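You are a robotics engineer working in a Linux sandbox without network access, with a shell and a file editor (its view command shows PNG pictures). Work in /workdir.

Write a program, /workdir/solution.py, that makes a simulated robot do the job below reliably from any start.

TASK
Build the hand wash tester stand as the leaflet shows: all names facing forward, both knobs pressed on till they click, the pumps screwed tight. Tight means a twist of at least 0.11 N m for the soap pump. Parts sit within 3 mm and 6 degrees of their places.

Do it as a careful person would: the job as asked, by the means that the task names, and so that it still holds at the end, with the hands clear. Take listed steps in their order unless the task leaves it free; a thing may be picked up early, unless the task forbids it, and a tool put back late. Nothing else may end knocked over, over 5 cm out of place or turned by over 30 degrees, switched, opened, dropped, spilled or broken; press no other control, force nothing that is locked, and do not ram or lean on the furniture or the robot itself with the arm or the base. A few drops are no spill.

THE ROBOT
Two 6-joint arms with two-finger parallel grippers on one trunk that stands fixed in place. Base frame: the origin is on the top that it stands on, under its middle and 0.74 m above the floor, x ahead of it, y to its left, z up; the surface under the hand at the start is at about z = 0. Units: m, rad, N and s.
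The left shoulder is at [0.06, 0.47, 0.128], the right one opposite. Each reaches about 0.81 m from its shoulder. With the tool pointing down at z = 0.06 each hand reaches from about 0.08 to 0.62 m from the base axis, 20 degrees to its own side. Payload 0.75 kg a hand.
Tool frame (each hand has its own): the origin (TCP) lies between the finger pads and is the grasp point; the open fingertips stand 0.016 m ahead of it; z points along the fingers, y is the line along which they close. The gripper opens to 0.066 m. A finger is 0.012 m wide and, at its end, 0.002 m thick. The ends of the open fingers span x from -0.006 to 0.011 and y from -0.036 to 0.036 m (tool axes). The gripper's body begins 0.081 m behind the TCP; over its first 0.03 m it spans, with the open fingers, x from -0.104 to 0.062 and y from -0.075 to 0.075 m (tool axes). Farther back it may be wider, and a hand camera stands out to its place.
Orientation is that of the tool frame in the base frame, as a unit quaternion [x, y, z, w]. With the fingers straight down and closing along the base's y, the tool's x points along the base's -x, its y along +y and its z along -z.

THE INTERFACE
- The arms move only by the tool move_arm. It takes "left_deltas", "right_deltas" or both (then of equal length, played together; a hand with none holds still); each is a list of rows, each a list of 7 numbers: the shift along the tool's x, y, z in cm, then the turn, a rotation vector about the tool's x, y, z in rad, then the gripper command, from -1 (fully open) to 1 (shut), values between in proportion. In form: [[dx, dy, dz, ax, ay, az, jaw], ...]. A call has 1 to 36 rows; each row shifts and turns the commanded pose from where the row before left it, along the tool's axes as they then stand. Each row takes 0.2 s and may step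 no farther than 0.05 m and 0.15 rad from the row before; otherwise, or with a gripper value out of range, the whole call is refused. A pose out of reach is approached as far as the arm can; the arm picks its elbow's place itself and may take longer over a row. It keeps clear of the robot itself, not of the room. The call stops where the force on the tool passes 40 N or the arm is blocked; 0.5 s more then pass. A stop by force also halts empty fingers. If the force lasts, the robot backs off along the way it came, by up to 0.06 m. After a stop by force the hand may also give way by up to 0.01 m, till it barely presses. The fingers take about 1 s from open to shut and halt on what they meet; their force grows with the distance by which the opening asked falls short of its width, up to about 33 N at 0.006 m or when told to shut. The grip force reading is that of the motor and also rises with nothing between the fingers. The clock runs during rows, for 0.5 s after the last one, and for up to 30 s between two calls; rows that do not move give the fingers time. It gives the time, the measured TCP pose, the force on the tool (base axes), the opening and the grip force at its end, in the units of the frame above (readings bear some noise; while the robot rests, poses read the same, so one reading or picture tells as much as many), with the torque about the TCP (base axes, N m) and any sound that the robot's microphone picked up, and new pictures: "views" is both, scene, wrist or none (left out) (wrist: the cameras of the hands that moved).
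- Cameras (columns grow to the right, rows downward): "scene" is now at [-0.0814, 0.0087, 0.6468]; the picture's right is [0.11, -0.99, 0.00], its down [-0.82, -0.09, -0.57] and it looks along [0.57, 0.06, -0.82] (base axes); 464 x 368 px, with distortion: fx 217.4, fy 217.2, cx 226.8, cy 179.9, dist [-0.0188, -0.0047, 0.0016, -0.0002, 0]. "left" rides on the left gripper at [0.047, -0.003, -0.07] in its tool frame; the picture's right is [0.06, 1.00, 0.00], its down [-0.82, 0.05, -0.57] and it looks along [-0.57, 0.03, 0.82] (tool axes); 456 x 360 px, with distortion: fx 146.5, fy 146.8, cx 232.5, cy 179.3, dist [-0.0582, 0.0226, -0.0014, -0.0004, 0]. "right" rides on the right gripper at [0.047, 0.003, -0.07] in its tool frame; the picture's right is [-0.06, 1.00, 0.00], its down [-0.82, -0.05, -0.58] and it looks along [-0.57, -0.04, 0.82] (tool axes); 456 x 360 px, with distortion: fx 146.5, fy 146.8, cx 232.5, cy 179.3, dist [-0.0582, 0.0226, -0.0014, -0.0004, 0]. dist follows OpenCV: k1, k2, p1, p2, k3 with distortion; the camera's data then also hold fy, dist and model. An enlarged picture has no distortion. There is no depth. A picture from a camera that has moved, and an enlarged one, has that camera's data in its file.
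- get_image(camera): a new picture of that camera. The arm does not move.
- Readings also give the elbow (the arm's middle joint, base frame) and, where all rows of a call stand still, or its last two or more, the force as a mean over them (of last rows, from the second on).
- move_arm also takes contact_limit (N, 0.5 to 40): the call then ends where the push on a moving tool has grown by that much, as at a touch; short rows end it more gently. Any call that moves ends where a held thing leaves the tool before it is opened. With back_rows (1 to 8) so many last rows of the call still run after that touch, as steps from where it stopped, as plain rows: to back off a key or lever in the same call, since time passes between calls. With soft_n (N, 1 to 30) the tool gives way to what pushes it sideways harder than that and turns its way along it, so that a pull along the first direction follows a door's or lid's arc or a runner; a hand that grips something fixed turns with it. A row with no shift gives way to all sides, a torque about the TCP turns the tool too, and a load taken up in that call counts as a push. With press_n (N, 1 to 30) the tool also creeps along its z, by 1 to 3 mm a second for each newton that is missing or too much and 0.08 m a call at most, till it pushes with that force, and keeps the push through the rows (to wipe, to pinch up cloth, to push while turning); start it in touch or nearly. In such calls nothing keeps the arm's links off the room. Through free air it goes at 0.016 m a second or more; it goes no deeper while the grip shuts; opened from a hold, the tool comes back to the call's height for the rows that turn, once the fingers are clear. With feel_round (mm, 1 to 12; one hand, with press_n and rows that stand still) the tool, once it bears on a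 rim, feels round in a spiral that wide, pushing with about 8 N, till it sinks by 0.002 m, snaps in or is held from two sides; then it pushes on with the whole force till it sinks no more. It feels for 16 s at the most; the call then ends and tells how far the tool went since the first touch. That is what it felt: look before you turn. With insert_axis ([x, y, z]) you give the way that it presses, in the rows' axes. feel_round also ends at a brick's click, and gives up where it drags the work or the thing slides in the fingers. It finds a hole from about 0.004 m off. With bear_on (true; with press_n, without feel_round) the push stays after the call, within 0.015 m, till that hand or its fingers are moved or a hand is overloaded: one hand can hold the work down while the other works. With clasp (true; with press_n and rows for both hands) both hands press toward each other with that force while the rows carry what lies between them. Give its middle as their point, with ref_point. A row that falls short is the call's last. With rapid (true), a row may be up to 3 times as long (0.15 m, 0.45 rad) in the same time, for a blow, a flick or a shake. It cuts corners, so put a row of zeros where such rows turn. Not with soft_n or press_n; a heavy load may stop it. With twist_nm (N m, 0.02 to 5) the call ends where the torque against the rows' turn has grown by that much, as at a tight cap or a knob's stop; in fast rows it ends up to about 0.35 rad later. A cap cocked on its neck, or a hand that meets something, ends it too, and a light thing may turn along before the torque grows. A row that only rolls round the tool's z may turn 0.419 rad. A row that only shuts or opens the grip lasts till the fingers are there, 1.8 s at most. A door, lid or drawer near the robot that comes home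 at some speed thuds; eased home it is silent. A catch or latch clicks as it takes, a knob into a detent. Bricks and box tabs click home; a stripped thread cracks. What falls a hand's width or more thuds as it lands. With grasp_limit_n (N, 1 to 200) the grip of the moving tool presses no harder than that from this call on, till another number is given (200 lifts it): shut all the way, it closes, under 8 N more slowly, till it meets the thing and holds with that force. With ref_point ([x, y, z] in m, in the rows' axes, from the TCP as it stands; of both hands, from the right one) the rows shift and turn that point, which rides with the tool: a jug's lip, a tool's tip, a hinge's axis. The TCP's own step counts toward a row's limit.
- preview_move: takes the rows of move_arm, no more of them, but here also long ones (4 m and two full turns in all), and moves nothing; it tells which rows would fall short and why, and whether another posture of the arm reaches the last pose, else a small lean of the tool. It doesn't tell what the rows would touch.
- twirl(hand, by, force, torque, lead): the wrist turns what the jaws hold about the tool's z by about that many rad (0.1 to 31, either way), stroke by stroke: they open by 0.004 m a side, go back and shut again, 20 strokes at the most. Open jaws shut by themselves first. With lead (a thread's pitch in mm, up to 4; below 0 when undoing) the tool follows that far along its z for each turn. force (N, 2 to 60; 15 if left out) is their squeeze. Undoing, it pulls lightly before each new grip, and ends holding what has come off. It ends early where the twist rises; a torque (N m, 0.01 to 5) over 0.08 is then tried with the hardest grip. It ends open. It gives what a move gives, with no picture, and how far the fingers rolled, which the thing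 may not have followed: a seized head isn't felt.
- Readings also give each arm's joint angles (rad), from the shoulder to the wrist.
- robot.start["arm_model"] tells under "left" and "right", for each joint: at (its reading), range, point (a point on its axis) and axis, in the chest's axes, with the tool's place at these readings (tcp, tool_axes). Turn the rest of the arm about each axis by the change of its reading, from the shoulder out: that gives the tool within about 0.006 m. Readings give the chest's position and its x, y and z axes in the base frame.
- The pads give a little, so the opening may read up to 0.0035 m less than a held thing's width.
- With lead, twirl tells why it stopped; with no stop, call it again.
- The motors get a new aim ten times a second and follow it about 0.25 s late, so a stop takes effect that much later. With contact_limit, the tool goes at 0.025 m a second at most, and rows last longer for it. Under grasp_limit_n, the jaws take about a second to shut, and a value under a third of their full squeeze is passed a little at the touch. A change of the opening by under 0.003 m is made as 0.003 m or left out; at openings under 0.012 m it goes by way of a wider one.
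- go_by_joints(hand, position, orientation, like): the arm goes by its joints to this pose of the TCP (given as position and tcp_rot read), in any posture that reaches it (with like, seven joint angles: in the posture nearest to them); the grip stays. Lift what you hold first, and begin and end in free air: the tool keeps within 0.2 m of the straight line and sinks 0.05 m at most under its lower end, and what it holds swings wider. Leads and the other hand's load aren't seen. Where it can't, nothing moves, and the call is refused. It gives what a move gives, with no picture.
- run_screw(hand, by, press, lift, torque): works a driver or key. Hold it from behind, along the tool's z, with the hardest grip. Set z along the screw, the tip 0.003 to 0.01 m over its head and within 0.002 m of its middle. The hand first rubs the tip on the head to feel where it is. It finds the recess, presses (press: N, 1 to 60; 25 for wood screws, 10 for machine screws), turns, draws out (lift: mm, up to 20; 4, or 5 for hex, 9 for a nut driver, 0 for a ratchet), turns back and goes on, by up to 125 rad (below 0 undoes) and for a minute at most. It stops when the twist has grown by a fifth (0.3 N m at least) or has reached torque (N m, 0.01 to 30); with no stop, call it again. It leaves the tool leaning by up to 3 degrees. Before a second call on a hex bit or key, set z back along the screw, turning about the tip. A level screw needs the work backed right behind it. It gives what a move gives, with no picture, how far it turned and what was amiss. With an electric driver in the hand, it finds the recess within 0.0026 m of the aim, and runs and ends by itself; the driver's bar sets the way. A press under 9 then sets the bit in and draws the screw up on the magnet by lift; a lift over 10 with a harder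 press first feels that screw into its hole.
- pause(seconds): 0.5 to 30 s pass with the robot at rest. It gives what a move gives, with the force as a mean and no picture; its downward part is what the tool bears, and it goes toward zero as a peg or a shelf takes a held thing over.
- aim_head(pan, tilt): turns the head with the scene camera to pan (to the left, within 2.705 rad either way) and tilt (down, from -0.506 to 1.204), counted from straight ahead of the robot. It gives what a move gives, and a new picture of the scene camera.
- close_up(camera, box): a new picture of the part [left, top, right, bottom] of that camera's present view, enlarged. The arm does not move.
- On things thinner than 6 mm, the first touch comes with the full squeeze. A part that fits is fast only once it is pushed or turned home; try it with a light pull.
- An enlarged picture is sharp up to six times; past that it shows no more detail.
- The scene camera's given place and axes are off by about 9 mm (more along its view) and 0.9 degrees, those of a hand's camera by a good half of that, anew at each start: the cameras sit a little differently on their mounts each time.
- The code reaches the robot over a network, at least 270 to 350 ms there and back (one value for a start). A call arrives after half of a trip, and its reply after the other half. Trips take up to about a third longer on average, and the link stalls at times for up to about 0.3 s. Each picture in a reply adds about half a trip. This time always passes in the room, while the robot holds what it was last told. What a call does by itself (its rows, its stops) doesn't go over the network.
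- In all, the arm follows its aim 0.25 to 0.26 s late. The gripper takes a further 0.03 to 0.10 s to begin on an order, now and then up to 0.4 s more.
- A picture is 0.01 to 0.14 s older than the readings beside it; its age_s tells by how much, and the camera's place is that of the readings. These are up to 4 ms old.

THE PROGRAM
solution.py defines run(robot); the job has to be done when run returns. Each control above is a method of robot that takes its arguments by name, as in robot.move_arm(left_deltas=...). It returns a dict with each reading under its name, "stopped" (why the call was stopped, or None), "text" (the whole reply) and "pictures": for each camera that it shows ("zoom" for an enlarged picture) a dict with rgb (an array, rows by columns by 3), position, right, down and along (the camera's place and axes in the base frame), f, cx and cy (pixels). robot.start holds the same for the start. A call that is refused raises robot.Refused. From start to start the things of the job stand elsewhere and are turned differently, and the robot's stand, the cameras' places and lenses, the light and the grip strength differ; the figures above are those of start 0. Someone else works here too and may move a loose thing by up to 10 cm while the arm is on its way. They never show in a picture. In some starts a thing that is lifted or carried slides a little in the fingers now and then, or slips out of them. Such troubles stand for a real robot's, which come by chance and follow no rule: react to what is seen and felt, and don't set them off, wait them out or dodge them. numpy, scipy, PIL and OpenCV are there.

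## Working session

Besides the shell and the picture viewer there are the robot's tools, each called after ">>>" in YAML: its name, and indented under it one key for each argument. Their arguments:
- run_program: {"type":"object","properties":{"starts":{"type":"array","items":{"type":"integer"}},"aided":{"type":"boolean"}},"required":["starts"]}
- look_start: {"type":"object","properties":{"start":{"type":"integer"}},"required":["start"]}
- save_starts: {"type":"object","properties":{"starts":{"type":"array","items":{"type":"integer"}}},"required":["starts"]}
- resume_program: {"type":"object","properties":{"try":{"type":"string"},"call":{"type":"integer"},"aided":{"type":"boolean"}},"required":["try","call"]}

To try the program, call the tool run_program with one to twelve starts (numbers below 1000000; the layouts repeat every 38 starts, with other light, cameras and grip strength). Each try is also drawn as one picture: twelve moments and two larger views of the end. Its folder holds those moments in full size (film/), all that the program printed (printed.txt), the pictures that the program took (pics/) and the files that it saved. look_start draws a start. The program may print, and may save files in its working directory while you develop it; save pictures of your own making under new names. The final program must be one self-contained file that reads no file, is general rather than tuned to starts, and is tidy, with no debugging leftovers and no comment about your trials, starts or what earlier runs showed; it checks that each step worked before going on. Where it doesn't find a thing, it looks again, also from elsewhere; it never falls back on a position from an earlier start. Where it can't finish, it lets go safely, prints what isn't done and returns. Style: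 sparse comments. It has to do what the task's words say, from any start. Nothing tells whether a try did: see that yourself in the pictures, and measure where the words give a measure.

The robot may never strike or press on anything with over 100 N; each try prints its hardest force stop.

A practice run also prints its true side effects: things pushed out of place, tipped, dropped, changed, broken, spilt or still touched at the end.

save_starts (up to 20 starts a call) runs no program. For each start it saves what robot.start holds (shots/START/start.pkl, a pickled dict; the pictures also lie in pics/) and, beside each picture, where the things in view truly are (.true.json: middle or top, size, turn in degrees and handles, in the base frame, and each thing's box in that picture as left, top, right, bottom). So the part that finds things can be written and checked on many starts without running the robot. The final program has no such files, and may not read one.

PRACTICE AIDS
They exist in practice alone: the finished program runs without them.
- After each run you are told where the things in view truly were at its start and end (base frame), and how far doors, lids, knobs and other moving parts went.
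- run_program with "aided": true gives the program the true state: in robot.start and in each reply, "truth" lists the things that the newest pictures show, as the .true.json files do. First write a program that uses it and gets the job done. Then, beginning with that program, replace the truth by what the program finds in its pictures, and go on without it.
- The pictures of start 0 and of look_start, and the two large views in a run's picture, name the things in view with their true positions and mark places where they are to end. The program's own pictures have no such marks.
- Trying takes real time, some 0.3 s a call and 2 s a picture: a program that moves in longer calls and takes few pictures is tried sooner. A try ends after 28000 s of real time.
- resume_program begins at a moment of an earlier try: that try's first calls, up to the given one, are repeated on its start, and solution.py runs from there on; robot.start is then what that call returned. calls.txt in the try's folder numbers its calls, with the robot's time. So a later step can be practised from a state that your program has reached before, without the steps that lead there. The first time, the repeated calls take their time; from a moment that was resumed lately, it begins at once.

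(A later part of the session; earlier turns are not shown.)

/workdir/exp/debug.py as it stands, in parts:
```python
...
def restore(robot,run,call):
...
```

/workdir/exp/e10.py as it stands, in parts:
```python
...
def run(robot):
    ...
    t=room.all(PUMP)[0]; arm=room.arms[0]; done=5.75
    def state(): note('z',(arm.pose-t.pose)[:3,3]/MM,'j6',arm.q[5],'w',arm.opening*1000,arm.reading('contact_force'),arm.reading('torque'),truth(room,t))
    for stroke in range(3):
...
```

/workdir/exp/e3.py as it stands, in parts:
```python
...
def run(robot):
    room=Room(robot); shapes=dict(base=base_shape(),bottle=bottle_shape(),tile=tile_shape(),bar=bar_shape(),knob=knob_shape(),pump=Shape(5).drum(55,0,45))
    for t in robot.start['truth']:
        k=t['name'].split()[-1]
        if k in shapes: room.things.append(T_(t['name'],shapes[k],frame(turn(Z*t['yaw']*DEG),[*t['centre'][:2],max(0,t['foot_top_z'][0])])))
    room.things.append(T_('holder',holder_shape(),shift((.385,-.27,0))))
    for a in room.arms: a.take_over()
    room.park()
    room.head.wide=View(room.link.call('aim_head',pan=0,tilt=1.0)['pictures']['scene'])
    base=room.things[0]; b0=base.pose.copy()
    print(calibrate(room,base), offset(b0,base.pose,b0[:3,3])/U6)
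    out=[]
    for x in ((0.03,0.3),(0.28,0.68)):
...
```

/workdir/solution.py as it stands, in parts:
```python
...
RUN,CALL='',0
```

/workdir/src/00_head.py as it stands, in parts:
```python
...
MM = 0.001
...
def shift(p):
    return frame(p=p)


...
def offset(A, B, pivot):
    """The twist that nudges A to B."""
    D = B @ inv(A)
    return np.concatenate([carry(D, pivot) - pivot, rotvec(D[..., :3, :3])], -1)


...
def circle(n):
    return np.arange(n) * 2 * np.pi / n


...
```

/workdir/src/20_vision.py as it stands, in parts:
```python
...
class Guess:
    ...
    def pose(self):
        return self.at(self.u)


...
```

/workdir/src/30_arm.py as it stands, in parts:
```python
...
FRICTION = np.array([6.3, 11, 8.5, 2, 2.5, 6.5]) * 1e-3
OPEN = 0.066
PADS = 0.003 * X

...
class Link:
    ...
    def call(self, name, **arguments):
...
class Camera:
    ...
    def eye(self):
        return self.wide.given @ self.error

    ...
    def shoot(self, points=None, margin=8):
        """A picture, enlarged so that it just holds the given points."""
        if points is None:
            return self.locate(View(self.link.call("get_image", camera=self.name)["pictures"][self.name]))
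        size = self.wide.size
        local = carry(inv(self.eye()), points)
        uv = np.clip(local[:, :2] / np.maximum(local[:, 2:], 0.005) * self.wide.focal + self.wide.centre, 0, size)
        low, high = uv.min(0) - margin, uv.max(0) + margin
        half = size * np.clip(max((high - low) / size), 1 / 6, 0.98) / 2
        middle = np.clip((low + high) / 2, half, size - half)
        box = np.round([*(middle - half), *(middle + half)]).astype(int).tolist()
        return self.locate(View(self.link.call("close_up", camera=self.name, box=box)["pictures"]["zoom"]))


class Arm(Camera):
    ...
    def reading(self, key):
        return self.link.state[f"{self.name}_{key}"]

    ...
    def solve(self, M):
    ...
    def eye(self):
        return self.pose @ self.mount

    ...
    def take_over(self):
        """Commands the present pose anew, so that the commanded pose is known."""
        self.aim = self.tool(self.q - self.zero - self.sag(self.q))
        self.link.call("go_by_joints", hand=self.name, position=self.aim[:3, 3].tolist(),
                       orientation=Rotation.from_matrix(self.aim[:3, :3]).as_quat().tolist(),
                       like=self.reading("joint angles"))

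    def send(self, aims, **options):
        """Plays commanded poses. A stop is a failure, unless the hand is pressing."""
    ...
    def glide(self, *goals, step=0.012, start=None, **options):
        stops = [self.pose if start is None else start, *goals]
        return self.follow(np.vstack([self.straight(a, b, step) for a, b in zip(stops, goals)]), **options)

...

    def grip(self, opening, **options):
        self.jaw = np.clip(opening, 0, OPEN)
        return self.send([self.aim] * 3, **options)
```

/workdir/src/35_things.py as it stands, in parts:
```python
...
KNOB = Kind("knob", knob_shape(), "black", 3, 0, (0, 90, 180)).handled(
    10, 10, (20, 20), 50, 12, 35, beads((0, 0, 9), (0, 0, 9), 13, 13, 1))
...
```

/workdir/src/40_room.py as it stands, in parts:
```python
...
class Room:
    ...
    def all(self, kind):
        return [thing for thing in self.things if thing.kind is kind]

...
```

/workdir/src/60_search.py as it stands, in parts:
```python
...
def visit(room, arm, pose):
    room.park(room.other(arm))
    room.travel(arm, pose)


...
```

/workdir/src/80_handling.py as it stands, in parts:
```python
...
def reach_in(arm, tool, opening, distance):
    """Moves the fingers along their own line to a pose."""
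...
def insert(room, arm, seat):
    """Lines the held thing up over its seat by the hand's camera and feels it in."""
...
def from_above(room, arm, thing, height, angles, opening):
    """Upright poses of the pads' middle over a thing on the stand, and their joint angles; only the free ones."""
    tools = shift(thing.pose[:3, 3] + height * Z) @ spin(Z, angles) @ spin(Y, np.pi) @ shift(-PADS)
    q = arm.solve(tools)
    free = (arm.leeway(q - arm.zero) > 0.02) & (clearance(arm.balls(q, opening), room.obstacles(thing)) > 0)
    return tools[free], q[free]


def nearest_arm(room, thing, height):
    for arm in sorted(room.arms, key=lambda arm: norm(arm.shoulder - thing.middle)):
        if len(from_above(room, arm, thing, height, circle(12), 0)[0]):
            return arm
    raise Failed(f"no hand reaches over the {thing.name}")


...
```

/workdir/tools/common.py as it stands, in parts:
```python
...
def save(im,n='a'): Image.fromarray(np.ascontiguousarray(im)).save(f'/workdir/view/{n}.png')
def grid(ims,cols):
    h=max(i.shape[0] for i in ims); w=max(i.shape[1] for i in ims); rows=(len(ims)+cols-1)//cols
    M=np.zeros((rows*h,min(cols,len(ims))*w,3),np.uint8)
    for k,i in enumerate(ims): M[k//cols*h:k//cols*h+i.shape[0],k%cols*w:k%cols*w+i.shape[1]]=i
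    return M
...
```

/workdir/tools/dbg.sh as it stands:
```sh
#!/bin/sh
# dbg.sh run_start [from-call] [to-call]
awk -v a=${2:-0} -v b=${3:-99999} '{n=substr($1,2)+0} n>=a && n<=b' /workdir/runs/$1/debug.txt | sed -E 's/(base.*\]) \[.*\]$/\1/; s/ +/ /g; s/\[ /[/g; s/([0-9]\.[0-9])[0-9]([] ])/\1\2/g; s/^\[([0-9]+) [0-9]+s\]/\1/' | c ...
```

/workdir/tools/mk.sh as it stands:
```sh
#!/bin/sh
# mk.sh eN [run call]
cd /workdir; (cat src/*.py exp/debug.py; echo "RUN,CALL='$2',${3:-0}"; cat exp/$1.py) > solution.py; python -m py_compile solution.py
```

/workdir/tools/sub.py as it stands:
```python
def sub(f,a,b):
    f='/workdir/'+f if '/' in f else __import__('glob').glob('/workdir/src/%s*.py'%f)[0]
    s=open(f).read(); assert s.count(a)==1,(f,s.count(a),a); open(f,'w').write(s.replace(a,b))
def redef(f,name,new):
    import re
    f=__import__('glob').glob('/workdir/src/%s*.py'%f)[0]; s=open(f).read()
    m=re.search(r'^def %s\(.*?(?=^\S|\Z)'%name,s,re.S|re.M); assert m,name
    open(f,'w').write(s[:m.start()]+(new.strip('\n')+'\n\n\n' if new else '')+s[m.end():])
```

>>> run_program:
  starts: [0,1,2,7,9,14]
  aided: true

```text
start 0: the program ran to its end; ended at 1871 s after 683 calls; force stops 0; side effects: none; picture: runs/023_start0/film.png
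truly, at the start (base frame, m): tester base middle [0.21, 0.047, 0.048], turned -39.0 degrees; pink tester bottle middle [0.321, 0.244, 0.047], turned 25.0 degrees; pink scent tile middle [0.396, 0.367, 0.015], turned -166.0 degrees; yellow tester bottle middle [0.581, 0.317, 0.047], turned -138.0 degrees; yellow scent tile middle [0.234, 0.342, 0.015], turned 30.0 degrees; green tester bottle middle [0.452, 0.2, 0.047], turned 164.0 degrees; green scent tile middle [0.134, 0.22, 0.015], turned 32.0 degrees; purple tester bottle middle [0.142, 0.334, 0.047], turned -85.0 degrees; purple scent tile middle [0.434, 0.419, 0.015], turned -169.0 degrees; locking bar middle [0.439, -0.004, 0.015], turned -89.0 degrees; soap pump middle [0.575, -0.312, 0.019], turned -131.0 degrees; soap pump middle [0.305, -0.21, 0.019], turned 129.0 degrees; soap pump middle [0.196, -0.242, 0.019], turned 21.0 degrees; soap pump middle [0.349, -0.301, 0.062], turned -19.0 degrees; locking knob middle [0.415, -0.392, 0.009], turned 114.0 degrees; locking knob middle [0.298, -0.38, 0.009], turned -149.0 degrees
truly, at the end (base frame, m): tester base middle [0.21, 0.05, 0.048], turned -39.0 degrees; pink tester bottle middle [0.15, 0.118, 0.055], turned -39.0 degrees; pink scent tile middle [0.118, 0.079, 0.031], turned -38.0 degrees; yellow tester bottle middle [0.196, 0.081, 0.055], turned -39.0 degrees; yellow scent tile middle [0.165, 0.041, 0.031], turned -38.0 degrees; green tester bottle middle [0.244, 0.044, 0.055], turned -39.0 degrees; green scent tile middle [0.211, 0.004, 0.031], turned -38.0 degrees; purple tester bottle middle [0.29, 0.006, 0.055], turned -39.0 degrees; purple scent tile middle [0.259, -0.034, 0.031], turned -38.0 degrees; locking bar middle [0.22, 0.062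, 0.082], turned -38.0 degrees; soap pump middle [0.242, 0.039, 0.077], turned -23.0 degrees; soap pump middle [0.193, 0.077, 0.077], turned -35.0 degrees; soap pump middle [0.287, 0.002, 0.077], turned -39.0 degrees; soap pump middle [0.349, -0.301, 0.062], turned -19.0 degrees; locking knob middle [0.327, -0.022, 0.095], turned 159.0 degrees; locking knob middle [0.113, 0.147, 0.095], turned 136.0 degrees
knob: the knob isn't where it was
pump: no hand can move the pump
pump: no hand can move the pump
pump: no hand can move the pump
pump: no hand can move the pump
pump: no hand can move the pump
pump: no hand can move the pump
pump: no hand can move the pump
pump: no hand can move the pump
pump: no hand can move the pump
Not done: pump

start 1: the program ran to its end; ended at 1772 s after 683 calls; force stops 0; side effects: none; picture: runs/023_start1/film.png
truly, at the start (base frame, m): tester base middle [0.317, 0.016, 0.048], turned -87.0 degrees; pink tester bottle middle [0.466, 0.414, 0.047], turned -84.0 degrees; pink scent tile middle [0.052, 0.13, 0.015], turned 67.0 degrees; yellow tester bottle middle [0.203, 0.33, 0.047], turned -114.0 degrees; yellow scent tile middle [0.224, 0.246, 0.015], turned 79.0 degrees; green tester bottle middle [0.545, 0.322, 0.047], turned -157.0 degrees; green scent tile middle [0.087, 0.064, 0.015], turned -34.0 degrees; purple tester bottle middle [0.289, 0.235, 0.047], turned 165.0 degrees; purple scent tile middle [0.27, 0.401, 0.015], turned 68.0 degrees; locking bar middle [0.424, 0.015, 0.015], turned -88.0 degrees; soap pump middle [0.118, -0.04, 0.019], turned 124.0 degrees; soap pump middle [0.215, -0.311, 0.019], turned 134.0 degrees; soap pump middle [0.305, -0.273, 0.019], turned -57.0 degrees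; soap pump middle [0.501, -0.339, 0.019], turned -29.0 degrees; locking knob middle [0.301, -0.37, 0.009], turned -61.0 degrees; locking knob middle [0.218, 0.012, 0.009], turned 152.0 degrees
truly, at the end (base frame, m): tester base middle [0.317, 0.015, 0.048], turned -87.0 degrees; pink tester bottle middle [0.328, 0.106, 0.055], turned -88.0 degrees; pink scent tile middle [0.277, 0.102, 0.031], turned -87.0 degrees; yellow tester bottle middle [0.331, 0.046, 0.055], turned -88.0 degrees; yellow scent tile middle [0.28, 0.043, 0.031], turned -87.0 degrees; green tester bottle middle [0.334, -0.014, 0.055], turned -88.0 degrees; green scent tile middle [0.284, -0.017, 0.031], turned -88.0 degrees; purple tester bottle middle [0.338, -0.074, 0.055], turned -87.0 degrees; purple scent tile middle [0.287, -0.077, 0.031], turned -87.0 degrees; locking bar middle [0.333, 0.016, 0.082], turned -87.0 degrees; soap pump middle [0.333, -0.073, 0.077], turned -101.0 degrees; soap pump middle [0.329, -0.015, 0.077], turned -82.0 degrees; soap pump middle [0.322, 0.104, 0.077], turned -75.0 degrees; soap pump middle [0.325, 0.046, 0.077], turned -90.0 degrees; locking knob middle [0.34, -0.12, 0.095], turned -37.0 degrees; locking knob middle [0.325, 0.152, 0.095], turned 171.0 degrees
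purple bottle: the purple bottle isn't where it was
The stand is built.

start 2: the program ran to its end; ended at 1139 s after 475 calls; force stops 0; side effects: none; picture: runs/023_start2/film.png
truly, at the start (base frame, m): tester base middle [0.303, -0.005, 0.048], turned -90.0 degrees; pink tester bottle middle [0.142, 0.061, 0.047], turned 80.0 degrees; pink scent tile middle [0.183, -0.005, 0.015], turned -11.0 degrees; yellow tester bottle middle [0.354, 0.257, 0.047], turned 158.0 degrees; yellow scent tile middle [0.398, 0.363, 0.015], turned 171.0 degrees; green tester bottle middle [0.629, 0.278, 0.047], turned 131.0 degrees; green scent tile middle [0.407, -0.084, 0.015], turned -90.0 degrees; purple tester bottle middle [0.201, 0.188, 0.047], turned -43.0 degrees; purple scent tile middle [0.42, 0.221, 0.015], turned 105.0 degrees; locking bar middle [0.464, 0.009, 0.015], turned -88.0 degrees; soap pump middle [0.453, -0.197, 0.019], turned 3.0 degrees; soap pump middle [0.132, -0.102, 0.019], turned 82.0 degrees; soap pump middle [0.273, -0.25, 0.019], turned -116.0 degrees; soap pump middle [0.133, -0.283, 0.019], turned 96.0 degrees; locking knob middle [0.22, -0.168, 0.009], turned 105.0 degrees; locking knob middle [0.339, -0.368, 0.009], turned -95.0 degrees
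truly, at the end (base frame, m): tester base middle [0.303, -0.008, 0.048], turned -90.0 degrees; pink tester bottle middle [0.319, 0.082, 0.055], turned -90.0 degrees; pink scent tile middle [0.268, 0.082, 0.031], turned -90.0 degrees; yellow tester bottle middle [0.319, 0.022, 0.055], turned -90.0 degrees; yellow scent tile middle [0.268, 0.022, 0.031], turned -90.0 degrees; green tester bottle middle [0.319, -0.038, 0.055], turned -89.0 degrees; green scent tile middle [0.268, -0.037, 0.031], turned -90.0 degrees; purple tester bottle middle [0.319, -0.097, 0.055], turned -90.0 degrees; purple scent tile middle [0.268, -0.098, 0.031], turned -91.0 degrees; locking bar middle [0.32, -0.008, 0.082], turned -90.0 degrees; soap pump middle [0.453, -0.197, 0.019], turned 2.0 degrees; soap pump middle [0.132, -0.102, 0.019], turned 82.0 degrees; soap pump middle [0.273, -0.25, 0.019], turned -116.0 degrees; soap pump middle [0.133, -0.283, 0.019], turned 96.0 degrees; locking knob middle [0.319, -0.144, 0.095], turned 44.0 degrees; locking knob middle [0.319, 0.128, 0.096], turned -153.0 degrees
knob: the knob didn't click
knob: the knob didn't click
knob: the knob didn't click
knob: the knob didn't click
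knob: the knob didn't click
knob: the knob didn't click
knob: the knob didn't click
knob: the knob didn't click
knob: the knob didn't click
Not done: knob, pump, pump, pump, pump

start 7: the program ran to its end; ended at 1629 s after 620 calls; force stops 0; side effects: none; picture: runs/023_start7/film.png
truly, at the start (base frame, m): tester base middle [0.31, 0.041, 0.048], turned -93.0 degrees; pink tester bottle middle [0.09, 0.251, 0.047], turned -42.0 degrees; pink scent tile middle [0.223, 0.404, 0.015], turned -110.0 degrees; yellow tester bottle middle [0.343, 0.274, 0.047], turned -128.0 degrees; yellow scent tile middle [0.302, 0.426, 0.015], turned 25.0 degrees; green tester bottle middle [0.596, 0.323, 0.047], turned 80.0 degrees; green scent tile middle [0.477, 0.306, 0.015], turned 16.0 degrees; purple tester bottle middle [0.438, 0.219, 0.047], turned 78.0 degrees; purple scent tile middle [0.145, 0.091, 0.015], turned -53.0 degrees; locking bar middle [0.435, -0.01, 0.015], turned -88.0 degrees; soap pump middle [0.278, -0.421, 0.019], turned 51.0 degrees; soap pump middle [0.317, -0.195, 0.014], turned 112.0 degrees; soap pump middle [0.145, -0.254, 0.019], turned -60.0 degrees; soap pump middle [0.464, -0.371, 0.019], turned 73.0 degrees; locking knob middle [0.617, -0.249, 0.009], turned -77.0 degrees; locking knob middle [0.153, -0.086, 0.009], turned -17.0 degrees
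truly, at the end (base frame, m): tester base middle [0.309, 0.042, 0.048], turned -93.0 degrees; pink tester bottle middle [0.329, 0.131, 0.055], turned -92.0 degrees; pink scent tile middle [0.279, 0.133, 0.031], turned -93.0 degrees; yellow tester bottle middle [0.327, 0.071, 0.055], turned -93.0 degrees; yellow scent tile middle [0.276, 0.073, 0.031], turned -92.0 degrees; green tester bottle middle [0.324, 0.011, 0.055], turned -3.0 degrees; green scent tile middle [0.274, 0.013, 0.031], turned -93.0 degrees; purple tester bottle middle [0.322, -0.049, 0.055], turned -93.0 degrees; purple scent tile middle [0.271, -0.047, 0.031], turned -93.0 degrees; locking bar middle [0.326, 0.041, 0.082], turned -93.0 degrees; soap pump middle [0.322, 0.072, 0.077], turned -100.0 degrees; soap pump middle [0.317, -0.195, 0.014], turned 112.0 degrees; soap pump middle [0.324, 0.132, 0.077], turned -103.0 degrees; soap pump middle [0.319, 0.01, 0.077], turned -79.0 degrees; locking knob middle [0.319, -0.095, 0.095], turned 116.0 degrees; locking knob middle [0.332, 0.177, 0.095], turned -68.0 degrees
pump: stopped in row 5 (left hand): the torque grew by the amount asked; the commanded pose is now the measured one
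pump: no hand can move the pump
pump: no hand can move the pump
pump: no hand can move the pump
pump: no hand can move the pump
pump: no hand can move the pump
pump: no hand can move the pump
pump: no hand can move the pump
pump: no hand can move the pump
pump: no hand can move the pump
Not done: pump

start 9: the program ran to its end; ended at 2188 s after 852 calls; force stops 0; side effects: none; picture: runs/023_start9/film.png
truly, at the start (base frame, m): tester base middle [0.241, 0.015, 0.048], turned 175.0 degrees; pink tester bottle middle [0.506, 0.394, 0.047], turned -93.0 degrees; pink scent tile middle [0.246, 0.355, 0.015], turned 159.0 degrees; yellow tester bottle middle [0.359, 0.204, 0.047], turned -15.0 degrees; yellow scent tile middle [0.523, 0.264, 0.015], turned 40.0 degrees; green tester bottle middle [0.284, 0.218, 0.047], turned -94.0 degrees; green scent tile middle [0.176, 0.15, 0.015], turned 1.0 degrees; purple tester bottle middle [0.157, 0.355, 0.047], turned -55.0 degrees; purple scent tile middle [0.265, 0.119, 0.015], turned 76.0 degrees; locking bar middle [0.453, 0.002, 0.015], turned -91.0 degrees; soap pump middle [0.153, -0.274, 0.019], turned 80.0 degrees; soap pump middle [0.47, -0.197, 0.019], turned 107.0 degrees; soap pump middle [0.215, -0.126, 0.019], turned -51.0 degrees; soap pump middle [0.519, -0.294, 0.019], turned 45.0 degrees; locking knob middle [0.265, -0.084, 0.009], turned 125.0 degrees; locking knob middle [0.105, -0.132, 0.009], turned 12.0 degrees
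truly, at the end (base frame, m): tester base middle [0.24, 0.014, 0.048], turned 175.0 degrees; pink tester bottle middle [0.329, -0.009, 0.055], turned 175.0 degrees; pink scent tile middle [0.333, 0.042, 0.031], turned 175.0 degrees; yellow tester bottle middle [0.269, -0.004, 0.055], turned 175.0 degrees; yellow scent tile middle [0.273, 0.047, 0.031], turned 175.0 degrees; green tester bottle middle [0.209, 0.001, 0.055], turned 174.0 degrees; green scent tile middle [0.214, 0.051, 0.031], turned 175.0 degrees; purple tester bottle middle [0.149, 0.006, 0.055], turned 175.0 degrees; purple scent tile middle [0.153, 0.056, 0.031], turned 175.0 degrees; locking bar middle [0.238, -0.002, 0.082], turned 176.0 degrees; soap pump middle [0.33, -0.004, 0.077], turned 168.0 degrees; soap pump middle [0.21, 0.006, 0.077], turned 177.0 degrees; soap pump middle [0.27, 0.001, 0.077], turned 169.0 degrees; soap pump middle [0.149, 0.011, 0.077], turned -172.0 degrees; locking knob middle [0.375, -0.012, 0.095], turned 132.0 degrees; locking knob middle [0.104, 0.009, 0.095], turned 104.0 degrees
knob: the knob has slid in the fingers
knob: the knob has slid in the fingers
knob: the knob has slid in the fingers
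knob: the knob has slid in the fingers
The stand is built.

start 14: the program ran to its end; ended at 1908 s after 706 calls; force stops 0; side effects: none; picture: runs/023_start14/film.png
truly, at the start (base frame, m): tester base middle [0.304, 0.06, 0.048], turned 90.0 degrees; pink tester bottle middle [0.317, 0.269, 0.047], turned 94.0 degrees; pink scent tile middle [0.121, 0.121, 0.015], turned 2.0 degrees; yellow tester bottle middle [0.228, 0.333, 0.047], turned 40.0 degrees; yellow scent tile middle [0.26, 0.251, 0.015], turned 120.0 degrees; green tester bottle middle [0.321, 0.455, 0.047], turned 52.0 degrees; green scent tile middle [0.405, 0.274, 0.015], turned 28.0 degrees; purple tester bottle middle [0.119, 0.029, 0.047], turned -152.0 degrees; purple scent tile middle [0.194, 0.237, 0.015], turned 8.0 degrees; locking bar middle [0.434, 0.04, 0.015], turned -93.0 degrees; soap pump middle [0.213, -0.347, 0.019], turned 97.0 degrees; soap pump middle [0.197, 0.091, 0.019], turned -53.0 degrees; soap pump middle [0.227, -0.151, 0.019], turned -151.0 degrees; locking knob middle [0.173, -0.066, 0.009], turned -61.0 degrees; locking knob middle [0.127, -0.147, 0.009], turned -93.0 degrees; bar rest middle [0.434, 0.04, 0.006], turned -93.0 degrees
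truly, at the end (base frame, m): tester base middle [0.302, 0.056, 0.048], turned 89.0 degrees; pink tester bottle middle [0.285, -0.033, 0.055], turned 89.0 degrees; pink scent tile middle [0.335, -0.034, 0.031], turned 90.0 degrees; yellow tester bottle middle [0.286, 0.026, 0.055], turned 88.0 degrees; yellow scent tile middle [0.337, 0.025, 0.031], turned 89.0 degrees; green tester bottle middle [0.287, 0.086, 0.055], turned 89.0 degrees; green scent tile middle [0.338, 0.085, 0.031], turned 89.0 degrees; purple tester bottle middle [0.288, 0.146, 0.055], turned 89.0 degrees; purple scent tile middle [0.339, 0.145, 0.031], turned 89.0 degrees; locking bar middle [0.286, 0.057, 0.082], turned 89.0 degrees; soap pump middle [0.29, -0.033, 0.077], turned 98.0 degrees; soap pump middle [0.294, 0.146, 0.077], turned 88.0 degrees; soap pump middle [0.291, 0.026, 0.077], turned 85.0 degrees; soap pump middle [0.293, 0.086, 0.077], turned 86.0 degrees; locking knob middle [0.289, 0.192, 0.095], turned 172.0 degrees; locking knob middle [0.283, -0.079, 0.095], turned 108.0 degrees
The stand is built.
```

```bash
cd /workdir
for s in 0 1 2 7 9 14; do grep END runs/023_start$s/debug.txt; done; tools/dbg.sh 023_start2 | grep -v ' base ' | awk '/take knob/{f=1} f' | head -48
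```

```text
[683 1871s] END real 2190.313 cpu 362.417
[683 1772s] END real 2038.821 cpu 216.254
[475 1139s] END real 1279.979 cpu 190.519
[620 1628s] END real 1857.112 cpu 216.034
[852 2187s] END real 2436.799 cpu 238.496
[706 1907s] END real 2456.684 cpu 234.3
313 take knob right [0.2 -0.1 0.0] [-0. -0. -1.]
315#142 measure knob 1.0 1.0 [0.0 0.1 -0.1 0.0 -0.0 0. ]
317 at grasp [0.3 0.3 0.0 -0.0 0.0 -0.0]
318 gripped knob 19.2 23.6
320#143 held knob 1.0 31 [-0.1 0.3 0.3 -0. -0.0 0. ]
320 insert 0.136 [-0. -0. -1.]
322#144 held knob 0.903 28 [-0.0 0.0 0.4 0. -0.0 0. ]
324#146 held knob 0.906 29 [0. 0.0 0.0 -0. -0. -0. ]
325 before [-0.3 -0.2 8.5 0.2 -0.2 -0.1]
326 >> move_arm {'press_n': 28, 'feel_round': 6} the right: [0.0003, -0.0002, -0.0048] | heard: snap | stopped in row 3 (right hand): SANK.
327 felt [0.7 1.1 -5.3 0.9 -0.9 0.0] 18.9
331 CHECKPOINT 331
331 take knob right [0.3 -0.3 0.0] [-0.3 0.3 -0.8]
333#149 measure knob 1.0 1.0 [0.6 1.2 -0.0 0.0 -0.0 -0. ]
335 at grasp [0.5 0.3 -0.1 -0.0 -0.1 0.0]
336 gripped knob 18.9 24.6
338#150 held knob 1.0 37 [-0.3 0.4 0.1 -0. -0. 0. ]
338 insert -0.136 [0.2 0.4 -0.8]
340#151 held knob 1.0 37 [-0. 0.1 0.2 0. -0. -0. ]
342#153 held knob 0.973 36 [-0.0 -0.0 0.1 0. -0.0 -0. ]
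343 before [-1.3 0.4 10.9 0.3 -0.3 0.1]
344 >> move_arm {'press_n': 28, 'feel_round': 6} the right: [-0.0016, -0.0019, -0.0006]
345 felt [-1.3 1.9 1.0 2.7 -1.7 -0.0] 18.9
349 CHECKPOINT 349
353 at grasp [0.4 -1.1 0.1 -0.2 0.0 0.1]
357 pressed [2.4 -3.5 -9.3] 0
358 FAILED knob the knob didn't click
363 CHECKPOINT 363
367 at grasp [-2. -0.0 -0.5 0.2 0.1 -0.0]
371 pressed [2.3 -5.6 -9.5] 0
372 FAILED knob the knob didn't click
377 CHECKPOINT 377
381 at grasp [1.1 -1.3 0.6 -0.1 -0.3 0.1]
385 pressed [3.9 -4.5 -9.3] 0
386 FAILED knob the knob didn't click
391 CHECKPOINT 391
395 at grasp [-0.3 -1.6 0.0 -0.1 -0.1 -0.0]
399 pressed [2.6 -5.6 -8.9] 0
400 FAILED knob the knob didn't click
405 CHECKPOINT 405
409 at grasp [-0.7 -0.3 0.9 0.0 0.0 0.0]
413 pressed [3.7 -4.8 -9.5] 0
414 FAILED knob the knob didn't click
419 CHECKPOINT 419
423 at grasp [0.3 -0.3 1.0 -0.0 -0.1 0.1]
427 pressed [2.7 -3.0 -9.4] 0
428 FAILED knob the knob didn't click
433 CHECKPOINT 433
```

```bash
cd /workdir; tools/dbg.sh 023_start0 0 110 | grep -E 'pump' | cut -c1-170; echo; tools/dbg.sh 023_start7 | grep -E 'green bottle' | cut -c1-170; grep -h ' name ' runs/023_start*/debug.txt | cut -d' ' -f4- | tr -s ' ' | sed 's/-10\.//g' | tr '\n' ';'
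```

```text
55 spot pump holder [(0.73, 0.8), (0.44, 0.8), (0.4, 0.15), (0.39, 0.09), (0.39, 0.52), (0.32, 0.81), (0.31, 0.03), (0.29, 0.03)]
56#12 measure pump holder 0.845 1.0 [-0.6 0.2 0.8 -0.0 -0.0 -0.0]
67 spot pump [(0.7, 0.9), (0.58, 0.78), (0.55, 0.81), (0.51, 0.7), (0.51, 0.73), (0.45, 0.42), (0.45, 0.38), (0.44, 0.28)]
68#24 measure pump 0.858 1.0 [0.2 0.2 -0.1 0.4 0.0 0.0]
68 spot pump [(0.58, 0.78), (0.51, 0.7), (0.51, 0.73), (0.45, 0.42), (0.45, 0.38), (0.44, 0.28), (0.43, 0.41), (0.43, 0.37)]
69#25 measure pump 0.623 1.0 [0.3 0.3 0.5 0.1 -1.8 0.4]
69 spot pump [(0.51, 0.73), (0.45, 0.42), (0.45, 0.38), (0.44, 0.28), (0.43, 0.41), (0.43, 0.37), (0.42, 0.57), (0.42, 0.52)]
70#26 measure pump 0.752 1.0 [-0.0 0.3 0.3 -0.0 -0.1 -0.1]
70 spot pump [(0.45, 0.42), (0.45, 0.38), (0.44, 0.28), (0.43, 0.41), (0.43, 0.37), (0.42, 0.57), (0.42, 0.52), (0.42, 0.61)]
71#27 measure pump 0.535 0.803 [0.1 -0.1 0.0 0.0 0.3 1.1]
72#28 measure pump 0.569 0.8 [0.0 0.1 0.2 0.0 -0.0 -0.1]
74 spot pump [(0.38, 0.33), (0.36, 0.42), (0.34, 0.39), (0.32, 0.37), (0.32, 0.41), (0.31, 0.18), (0.31, 0.18), (0.3, 0.3)]
77 spot pump [(0.42, 0.3), (0.4, 0.34), (0.36, 0.31), (0.36, 0.35), (0.33, 0.34), (0.33, 0.26), (0.32, 0.33), (0.31, 0.29)]
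79 spot pump [(0.43, 0.47), (0.39, 0.3), (0.38, 0.29), (0.38, 0.41), (0.37, 0.46), (0.36, 0.39), (0.33, 0.46), (0.33, 0.37)]
80#29 measure pump 0.443 0.751 [-0.3 0.7 -0.8 1.3 -0.1 -0.1]
81#30 measure pump 0.4 0.808 [0.5 -0.7 0.0 1.1 0.3 -0.6]
84 spot pump [(0.37, 0.33), (0.35, 0.34), (0.35, 0.28), (0.35, 0.35), (0.33, 0.3), (0.33, 0.29), (0.32, 0.15), (0.32, 0.23)]

60 spot green bottle [(0.82, 0.79), (0.61, 0.23), (0.6, 0.3), (0.5, 0.39), (0.49, 0.67), (0.47, 0.29), (0.42, 0.19), (0.41, 0.24)]
61#16 measure green bottle 0.724 1.0 [-0.1 -0.1 0.0 -0.0 0.0 -1.1]
99#40 measure green bottle 0.777 0.909 [0.2 1.2 0.4 -0.0 -0.1 -4.2]
99 take green bottle left [0.5 0.3 0.0] [0.4 -0.1 -0.8]
101#41 measure green bottle 1.0 1.0 [0.2 -0.7 0.5 0.2 0.0 1.0]
104 gripped green bottle 41.0 24.0
106#42 held green bottle 0.892 107 [-1.4 0.0 -0.1 -0.0 -0.0 0.0]
108#43 held green bottle 0.842 101 [-0.3 0.0 0.1 -0.0 0.0 0.0]
110#45 held green bottle 0.842 101 [-0.0 0.0 0.0 -0.0 0.0 0.0]
117#48 seated green bottle 0.989 0.8 [0.1 -0.7 -0.1 -0.0 -0.0 -0.0]
120#50 measure green bottle 1.0 0.772 [0.5 -0.3 0.2 -0.1 0.0 0.6]
120 name green bottle [-1.5 0. 0. -0.6 ]
purple bottle [ 1.89 0. -0.6 -1.27];green bottle [ 2.16 0. 0. -0.92];yellow bottle [2.56 0. 0. 0. ];pink bottle [2.75 0. 0. 0. ];purple tile [ 2.33 0.   ];green tile [ 1.71 -0.6   ];yellow tile [ 2.03 -0.6   ];pink tile [ 2.45 0.   ];green bottle [3.45 0. 0. 0. ];yellow bottle [3.45 0. 0. 0. ];pink bottle [3.1 0. 0. 0. ];purple bottle [ 3.45 0. 0. -0.6 ];purple tile [ 3.45 0.   ];green tile [ 3.45 0.   ];yellow tile [ 3.45 0.   ];pink tile [ 3.45 -0.6   ];pink bottle [ 0.45 0. -2. 0. ];yellow bottle [ 0.45 0. -2. 0. ];green bottle [ 0.45 0. -2. 0. ];purple bottle [ 0.45 0. -2. 0. ];pink tile [ 1.35 0.   ];yellow tile [ 1.35 0.   ];green tile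 [ 1.35 0.   ];purple tile [ 0.45 -0.6   ];yellow bottle [3.45 0. 0. 0. ];pink bottle [3.18 0. 0. 0. ];purple bottle [3.45 0. 0. 0. ];green bottle [3.45 0. 0. 0. ];purple tile [ 4.35 0.   ];green tile [ 3.45 0.   ];yellow tile [ 4.35 0.   ];pink tile [ 3.45 -0.6   ];purple bottle [3.45 0. 0. 0. ];green bottle [-1.55 0. 0. -0.6 ];yellow bottle [3.45 0. 0. 0. ];pink bottle [ 2.54 -0.6 0. 0. ];purple tile [ 4.35 0.   ];green tile [ 4.35 0.   ];yellow tile [ 3.45 -0.6   ];pink tile [ 4.35 0.   ];pink bottle [ 0.45 -2. 0. 0. ];yellow bottle [ 0.45 -2. 0. 0. ];green bottle [ 0.45 -2. 0. 0. ];purple bottle [ 0.45 -2. 0. 0. ];pink tile [ 0.45 0.   ];yellow tile [ 1.35 0.   ];green tile [ 0.45 -0.6   ];purple tile [ 1.35 0.   ];
```

```bash
cd /workdir; for s in 0 1 7 9 14; do tools/dbg.sh 023_start$s | grep -B1 -A1 -E "'press_n': 28|pressed" | grep -v -e '^--' | sed "s/>> move_arm {'press_n': 28, //" | cut -c1-130 | tr '\n' ';'; echo; done; sed -n 352,358p runs/023_start2/calls.txt | cut -c1-250
cat > exp/e11.py <<'E'
def run(robot):
    room=restore(robot,RUN,CALL)
    knob=[t for t in room.all(KNOB) if not t.done][0]
    arm = nearest_arm(room, knob, 0.045)
    tools, q = from_above(room, arm, knob, 0.045, circle(12), 0)
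    tool = tools[np.argmin(np.abs(q[:, 5]))]
    arm.jaw = 0.002
    visit(room, arm, shift(0.04 * Z) @ tool)
    reach_in(arm, tool, 0.002, 0.03)
    def rep(s): print(s,(arm.pose - tool)[:3, 3] / MM,arm.reading('contact_force'),room.link.clicks,[x['foot_top_z'] for x in room.link.call('get_image',camera='scene')['truth'] if 'knob' in x['name']])
    rep('free')
    for f,n in ((12,8),(30,15),(30,36)):
        r=arm.send([arm.aim]*n,press_n=f); rep(f); arm.take_over(); rep('rel')
    print(r.keys())
    arm.shoot()
    for k in range(8):
        try: arm.send([arm.aim@shift(.003*Z),arm.aim@shift(.006*Z)])
        except Failed as f: print(f); break
        rep(k)
E
tools/mk.sh e11 023_start2 349
```

```text
341 before [-0.4 0.0 10.7 0.4 -0.0 -0.2 ];342 'feel_round': 6} the right: [0.001, 0.0005, -0.0127] | heard: snap | stopped in row 3 (right hand): SANK.;343 felt [1.2 1.7 -3.4 0.9 -0.9 -0.2] 18.3;359 before [-0.2 0.6 6.9 0.4 0.1 0.1];360 >> move_arm {'press_n': 28} heard: snap;361 felt [-0.8 4.3 -2.4 3.3 0.5 -0.1] 17.6;
310 before [-0.5 0.0 6.4 0.2 -0.1 -0.0];311 >> move_arm {'press_n': 28} heard: snap;312 felt [0.6 2.8 -2.7 2.2 -1.6 0.0] 17.5;328 before [0.7 2. 5.6 -0.0 -0.2 0.0];329 >> move_arm {'press_n': 28} heard: snap;330 felt [0.9 0.2 -3.3 -1.5 -1.4 -0.2] 18.9;
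296 before [0.5 0.1 8.4 0.4 -0.2 0.1];297 'feel_round': 6} the right: [0.0003, 0.0006, -0.0027] | heard: snap | stopped in row 3 (right hand): SANK.;298 felt [0.3 1.4 -2.8 1.2 -0.9 -0.2] 18.8;314 before [0.4 -0.2 8.3 -0.4 -0.3 -0.1];315 'feel_round': 6} the left: [0.0035, 0.0002, -0.011] | heard: snap | stopped in row 3 (left hand): SANK.;316 felt [5.3 -0.9 -10.5 -1.2 -1.2 -0.3] 17.6;
303 before [0.9 -0.7 6.8 0.2 -0.1 -0.0];304 >> move_arm {'press_n': 28} heard: snap;305 felt [2.5 1.2 -4.5 2.2 -0.2 -0.2] 17.6;410 before [0.4 -0.8 5.7 0.1 0.0 0.0];411 >> move_arm {'press_n': 28} heard: snap;412 felt [5.4 1.7 -5.3 2.3 -1.8 0.0] 17.6;
302 before [-0.8 0.2 9.0 0.4 -0.1 -0.0];303 'feel_round': 6} the right: [-0.0034, 0.0016, -0.0029] | heard: snap | stopped in row 3 (right hand): SANK.;304 felt [-3.3 2.6 -1.5 2.0 -1.6 -1.4] 17.8;320 before [0.1 -0.2 4.6 0.0 -0.0 -0.5];321 >> move_arm {'press_n': 28} heard: snap;322 felt [0.3 -0.5 -1.9 -1.0 -1.0 -0.3] 17.8;
352 893.9 s move_arm
353 895.7 s move_arm
354 898.1 s move_arm
355 899.1 s go_by_joints
356 902.9 s move_arm
357 904.0 s go_by_joints
358 906.2 s move_arm
```

>>> resume_program:
  try: "023_start2"
  call: 349
  aided: true

```text
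start 2: the program ran to its end; ended at 930 s after 34 calls; force stops 0; side effects: tester bar is still touched; picture: runs/024_start2/film.png
truly, at the start (base frame, m): tester base middle [0.303, -0.005, 0.048], turned -90.0 degrees; pink tester bottle middle [0.142, 0.061, 0.047], turned 80.0 degrees; pink scent tile middle [0.183, -0.005, 0.015], turned -11.0 degrees; yellow tester bottle middle [0.354, 0.257, 0.047], turned 158.0 degrees; yellow scent tile middle [0.398, 0.363, 0.015], turned 171.0 degrees; green tester bottle middle [0.629, 0.278, 0.047], turned 131.0 degrees; green scent tile middle [0.407, -0.084, 0.015], turned -90.0 degrees; purple tester bottle middle [0.201, 0.188, 0.047], turned -43.0 degrees; purple scent tile middle [0.42, 0.221, 0.015], turned 105.0 degrees; locking bar middle [0.464, 0.009, 0.015], turned -88.0 degrees; soap pump middle [0.453, -0.197, 0.019], turned 3.0 degrees; soap pump middle [0.132, -0.102, 0.019], turned 82.0 degrees; soap pump middle [0.273, -0.25, 0.019], turned -116.0 degrees; soap pump middle [0.133, -0.283, 0.019], turned 96.0 degrees; locking knob middle [0.22, -0.168, 0.009], turned 105.0 degrees; locking knob middle [0.339, -0.368, 0.009], turned -95.0 degrees
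truly, at the end (base frame, m): tester base middle [0.302, -0.007, 0.048], turned -90.0 degrees; pink tester bottle middle [0.319, 0.083, 0.055], turned -90.0 degrees; pink scent tile middle [0.267, 0.082, 0.031], turned -90.0 degrees; yellow tester bottle middle [0.318, 0.022, 0.055], turned -90.0 degrees; yellow scent tile middle [0.267, 0.022, 0.031], turned -89.0 degrees; green tester bottle middle [0.319, -0.037, 0.055], turned -89.0 degrees; green scent tile middle [0.268, -0.037, 0.031], turned -90.0 degrees; purple tester bottle middle [0.319, -0.097, 0.055], turned -90.0 degrees; purple scent tile middle [0.268, -0.098, 0.031], turned -91.0 degrees; locking bar middle [0.319, -0.008, 0.082], turned -90.0 degrees; soap pump middle [0.453, -0.197, 0.019], turned 2.0 degrees; soap pump middle [0.132, -0.102, 0.019], turned 82.0 degrees; soap pump middle [0.273, -0.25, 0.019], turned -116.0 degrees; soap pump middle [0.133, -0.283, 0.019], turned 96.0 degrees; locking knob middle [0.319, -0.143, 0.095], turned 44.0 degrees; locking knob middle [0.318, 0.129, 0.096], turned -170.0 degrees
free [-0.99  0.82 -0.38] [0.4, 0.6, 0.0] 0 [[0.086, 0.104], [0.087, 0.105]]
12 [  1.64  -2.82 -10.02] [-2.1, 2.4, 12.8] 0 [[0.086, 0.104], [0.086, 0.105]]
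rel [ 1.14 -2.23 -9.62] [-1.6, 0.8, 0.5] 0 [[0.086, 0.104], [0.087, 0.105]]
30 [  2.97  -4.2  -10.06] [-8.5, 9.8, 31.6] 0 [[0.086, 0.104], [0.085, 0.106]]
rel [ 2.67 -3.7  -9.36] [-2.0, 1.9, 3.9] 0 [[0.086, 0.104], [0.087, 0.105]]
30 [  4.91  -6.76 -10.11] [-9.7, 10.8, 31.5] 0 [[0.086, 0.104], [0.085, 0.106]]
rel [ 4.91 -6.16 -9.41] [-0.9, 0.4, 4.2] 0 [[0.086, 0.104], [0.087, 0.106]]
dict_keys(['stopped', 'text', 'time_s', 'left_position', 'left_tcp_rot', 'left_contact_force', 'left_mean force', 'left_torque', 'left_grip_width', 'left_gripper_force', 'left_joint angles', 'left_elbow', 'right_position', 'right_tcp_rot', 'right_contact_force', 'right_mean force', 'right_torque', 'right_grip_width', 'right_gripper_force', 'right_joint angles', 'right_elbow', "left joints allow a turn about the tool's z of", 'chest position', 'chest axes', 'head pan, tilt', 'truth', 'pictures'])
0 [ 6.63 -8.05 -8.73] [0.0, 0.1, 2.9] 0 [[0.086, 0.104], [0.087, 0.107]]
1 [ 7.64 -9.34 -9.34] [-0.4, 1.4, 8.9] 0 [[0.086, 0.104], [0.086, 0.107]]
2 [  8.96 -11.5  -17.83] [1.5, -2.2, 3.6] 0 [[0.086, 0.104], [0.087, 0.105]]
3 [  9.57 -12.78 -23.03] [1.1, -3.3, 2.8] 0 [[0.086, 0.104], [0.087, 0.106]]
4 [ 10.19 -14.56 -27.73] [0.4, -2.6, 5.3] 0 [[0.086, 0.104], [0.087, 0.105]]
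5 [ 10.39 -14.45 -28.53] [-1.9, 1.1, 15.4] 0 [[0.086, 0.104], [0.087, 0.105]]
6 [ 10.4  -14.55 -28.54] [-4.8, 6.0, 23.8] 0 [[0.086, 0.104], [0.087, 0.105]]
7 [ 10.4  -14.55 -28.64] [-7.6, 9.4, 32.1] 0 [[0.086, 0.104], [0.087, 0.105]]
```

```bash
cd /workdir; ls runs/024_start2/pics | tail -22 | tr '\n' ' '; python - <<'E'
import sys,cv2,glob; sys.path.insert(0,'tools')
from common import *
f=['runs/023_start2/fits/%03d.jpg'%n for n in (153,156,158)]+['runs/023_start2/end.png']+glob.glob('runs/024_start2/pics/*right.png')[-1:]+['runs/023_start2/fits/146.jpg']
save(grid([cv2.imread(x)[...,::-1] for x in f],3))
E
```

```text
409_scene.json 409_scene.png 411_scene.json 411_scene.png 412_left.json 412_left.png 414_scene.json 414_scene.png 416_scene.json 416_scene.png 418_scene.json 418_scene.png 420_scene.json 420_scene.png 422_scene.json 422_scene.png 424_scene.json 424_scene.png 426_scene.json 426_scene.png 428_scene.json 428_scene.png 
```

View /workdir/view/a.png

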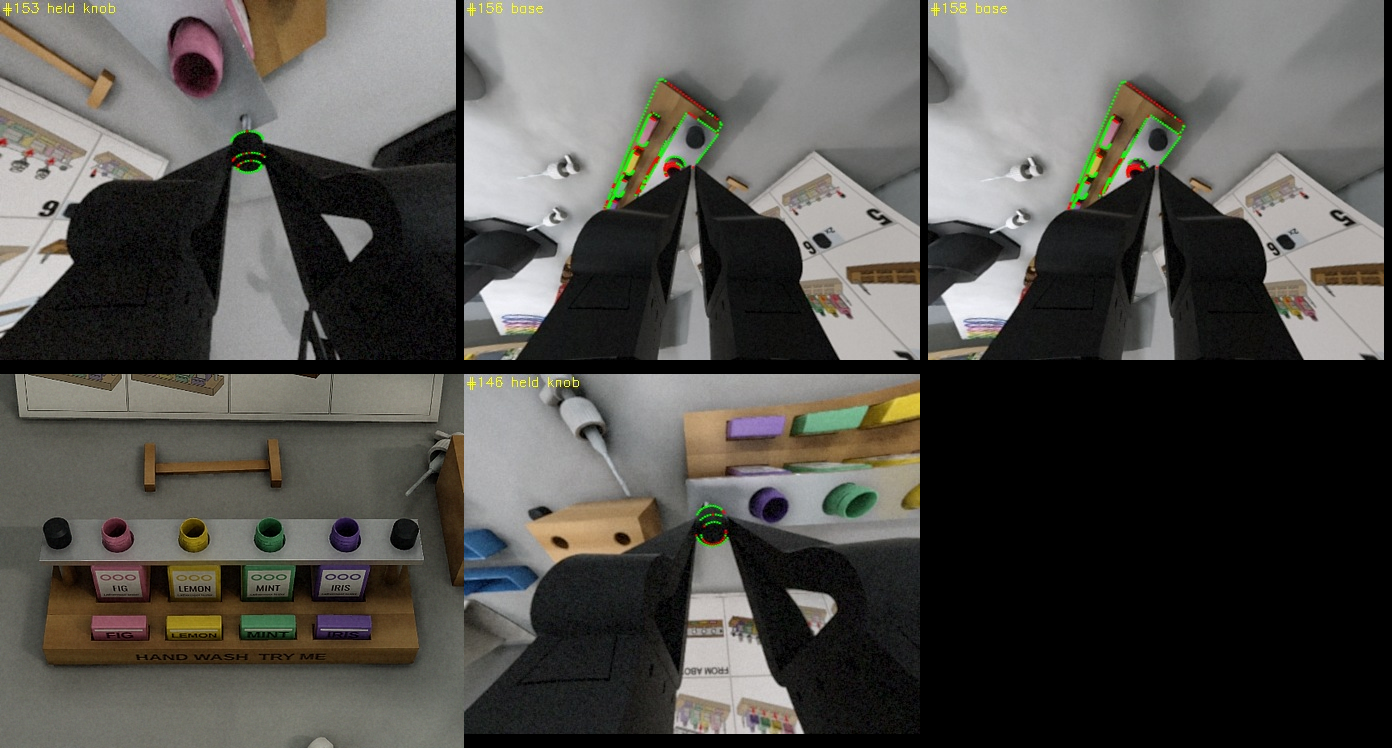

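```bash
cd /workdir; python - <<'E'
exec(open('/workdir/tools/sub.py').read())
sub('30','''    def grip(self''','''    def lean(self, force):
        """Brings the force on the resting tool to this vector, by leading each joint as far as it will yield."""
        jacobian = (self.tool(self.q + 1e-4 * np.eye(6))[:, :3, 3] - self.pose[:3, 3]) / 1e-4
        lead = YIELD * (jacobian @ (self.reading("contact_force") - force))
        self.send(self.tool(self.solve(self.aim) + np.outer([0.25, 0.5, 0.75, 1], lead)))

    def grip(self''')
sub('30','OPEN = 0.066\n','YIELD = np.array([3, 3, 3, 8, 8, 8]) * 1e-3\nOPEN = 0.066\n')
E
cat > exp/e11.py <<'E'
def run(robot):
    room=restore(robot,RUN,CALL)
    knob=[t for t in room.all(KNOB) if not t.done][0]
    arm = nearest_arm(room, knob, 0.045)
    tools, q = from_above(room, arm, knob, 0.045, circle(12), 0)
    tool = tools[np.argmin(np.abs(q[:, 5]))]
    arm.jaw = 0.006
    visit(room, arm, shift(0.04 * Z) @ tool)
    reach_in(arm, tool, 0.006, 0.03); D=[]
    def rep(s):
        print(s,(arm.pose - tool)[:3, 3] / MM,arm.reading('contact_force'),room.link.clicks,arm.opening)
        J=offset(arm.pose,arm.tool(arm.q+1e-4*np.eye(6)),arm.pose[:3,3])/1e-4
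        D.append((J@np.r_[arm.reading('contact_force'),arm.reading('torque')],arm.q-arm.zero-arm.solve(arm.aim)))
    rep('free'); arm.glide(shift(-0.012*Z)@tool,step=.003); rep('touch')
    for f in (6,12,18,24,29,33): arm.lean(f*Z); rep(f)
    for f in ((5,5,25),(-5,-5,25),(5,-5,25),(-5,5,25)): arm.lean(np.array(f)); rep(f)
    D=np.array(D); print([np.polyfit(D[:,0,j],D[:,1,j],1)[0].round(4) for j in range(6)],np.ptp(D[:,0],axis=0))
E
tools/mk.sh e11 023_start2 349
```

```text
(no output)
```

>>> resume_program:
  try: "023_start2"
  call: 349

```text
start 2: the program ran to its end; ended at 914 s after 15 calls; force stops 0; side effects: tester knob1 is still touched; picture: runs/025_start2/film.png
truly, at the start (base frame, m): tester base middle [0.303, -0.005, 0.048], turned -90.0 degrees; pink tester bottle middle [0.142, 0.061, 0.047], turned 80.0 degrees; pink scent tile middle [0.183, -0.005, 0.015], turned -11.0 degrees; yellow tester bottle middle [0.354, 0.257, 0.047], turned 158.0 degrees; yellow scent tile middle [0.398, 0.363, 0.015], turned 171.0 degrees; green tester bottle middle [0.629, 0.278, 0.047], turned 131.0 degrees; green scent tile middle [0.407, -0.084, 0.015], turned -90.0 degrees; purple tester bottle middle [0.201, 0.188, 0.047], turned -43.0 degrees; purple scent tile middle [0.42, 0.221, 0.015], turned 105.0 degrees; locking bar middle [0.464, 0.009, 0.015], turned -88.0 degrees; soap pump middle [0.453, -0.197, 0.019], turned 3.0 degrees; soap pump middle [0.132, -0.102, 0.019], turned 82.0 degrees; soap pump middle [0.273, -0.25, 0.019], turned -116.0 degrees; soap pump middle [0.133, -0.283, 0.019], turned 96.0 degrees; locking knob middle [0.22, -0.168, 0.009], turned 105.0 degrees; locking knob middle [0.339, -0.368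, 0.009], turned -95.0 degrees
truly, at the end (base frame, m): tester base middle [0.302, -0.007, 0.048], turned -90.0 degrees; pink tester bottle middle [0.318, 0.083, 0.055], turned -90.0 degrees; pink scent tile middle [0.267, 0.083, 0.031], turned -90.0 degrees; yellow tester bottle middle [0.318, 0.023, 0.055], turned -90.0 degrees; yellow scent tile middle [0.267, 0.023, 0.031], turned -89.0 degrees; green tester bottle middle [0.319, -0.037, 0.055], turned -89.0 degrees; green scent tile middle [0.268, -0.037, 0.031], turned -90.0 degrees; purple tester bottle middle [0.319, -0.096, 0.055], turned -90.0 degrees; purple scent tile middle [0.268, -0.097, 0.031], turned -91.0 degrees; locking bar middle [0.319, -0.007, 0.082], turned -90.0 degrees; soap pump middle [0.453, -0.197, 0.019], turned 2.0 degrees; soap pump middle [0.132, -0.102, 0.019], turned 82.0 degrees; soap pump middle [0.273, -0.25, 0.019], turned -116.0 degrees; soap pump middle [0.133, -0.283, 0.019], turned 96.0 degrees; locking knob middle [0.319, -0.143, 0.095], turned 45.0 degrees; locking knob middle [0.318, 0.129, 0.095], turned -170.0 degrees
free [ 0.52 -0.98  0.11] [1.5, -0.9, 0.7] 0 0.0065
touch [ 0.62 -1.75 -9.78] [1.0, -0.8, 1.6] 0 0.0065
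6 [ 0.93 -2.15 -9.79] [0.2, -1.4, 5.8] 0 0.0065
12 [ 0.83 -2.25 -9.89] [-1.1, 1.9, 8.4] 0 0.0065
18 [ 0.73 -2.05 -9.99] [0.2, 0.6, 14.8] 0 0.0065
24 [  0.33  -2.15 -11.18] [1.0, -0.9, 19.5] 1 0.0065
29 [  0.33  -2.14 -11.18] [0.3, -0.9, 28.1] 1 0.0065
33 [  0.33  -2.14 -11.18] [-0.8, 0.1, 30.3] 1 0.0065
(5, 5, 25) [  0.23  -2.24 -11.18] [2.1, 3.3, 27.7] 1 0.0068
(-5, -5, 25) [  0.23  -2.14 -11.18] [-0.5, -3.5, 25.3] 1 0.0068
(5, -5, 25) [  0.23  -2.14 -11.18] [2.9, -2.8, 25.3] 1 0.0068
(-5, 5, 25) [  0.33  -2.14 -11.18] [-2.1, 2.5, 23.0] 1 0.0068
[np.float64(0.0051), np.float64(0.0044), np.float64(0.0044), np.float64(0.0121), np.float64(0.0098), np.float64(-0.0238)] [ 2.64 12.69  7.9   1.37  1.56  0.1 ]
```

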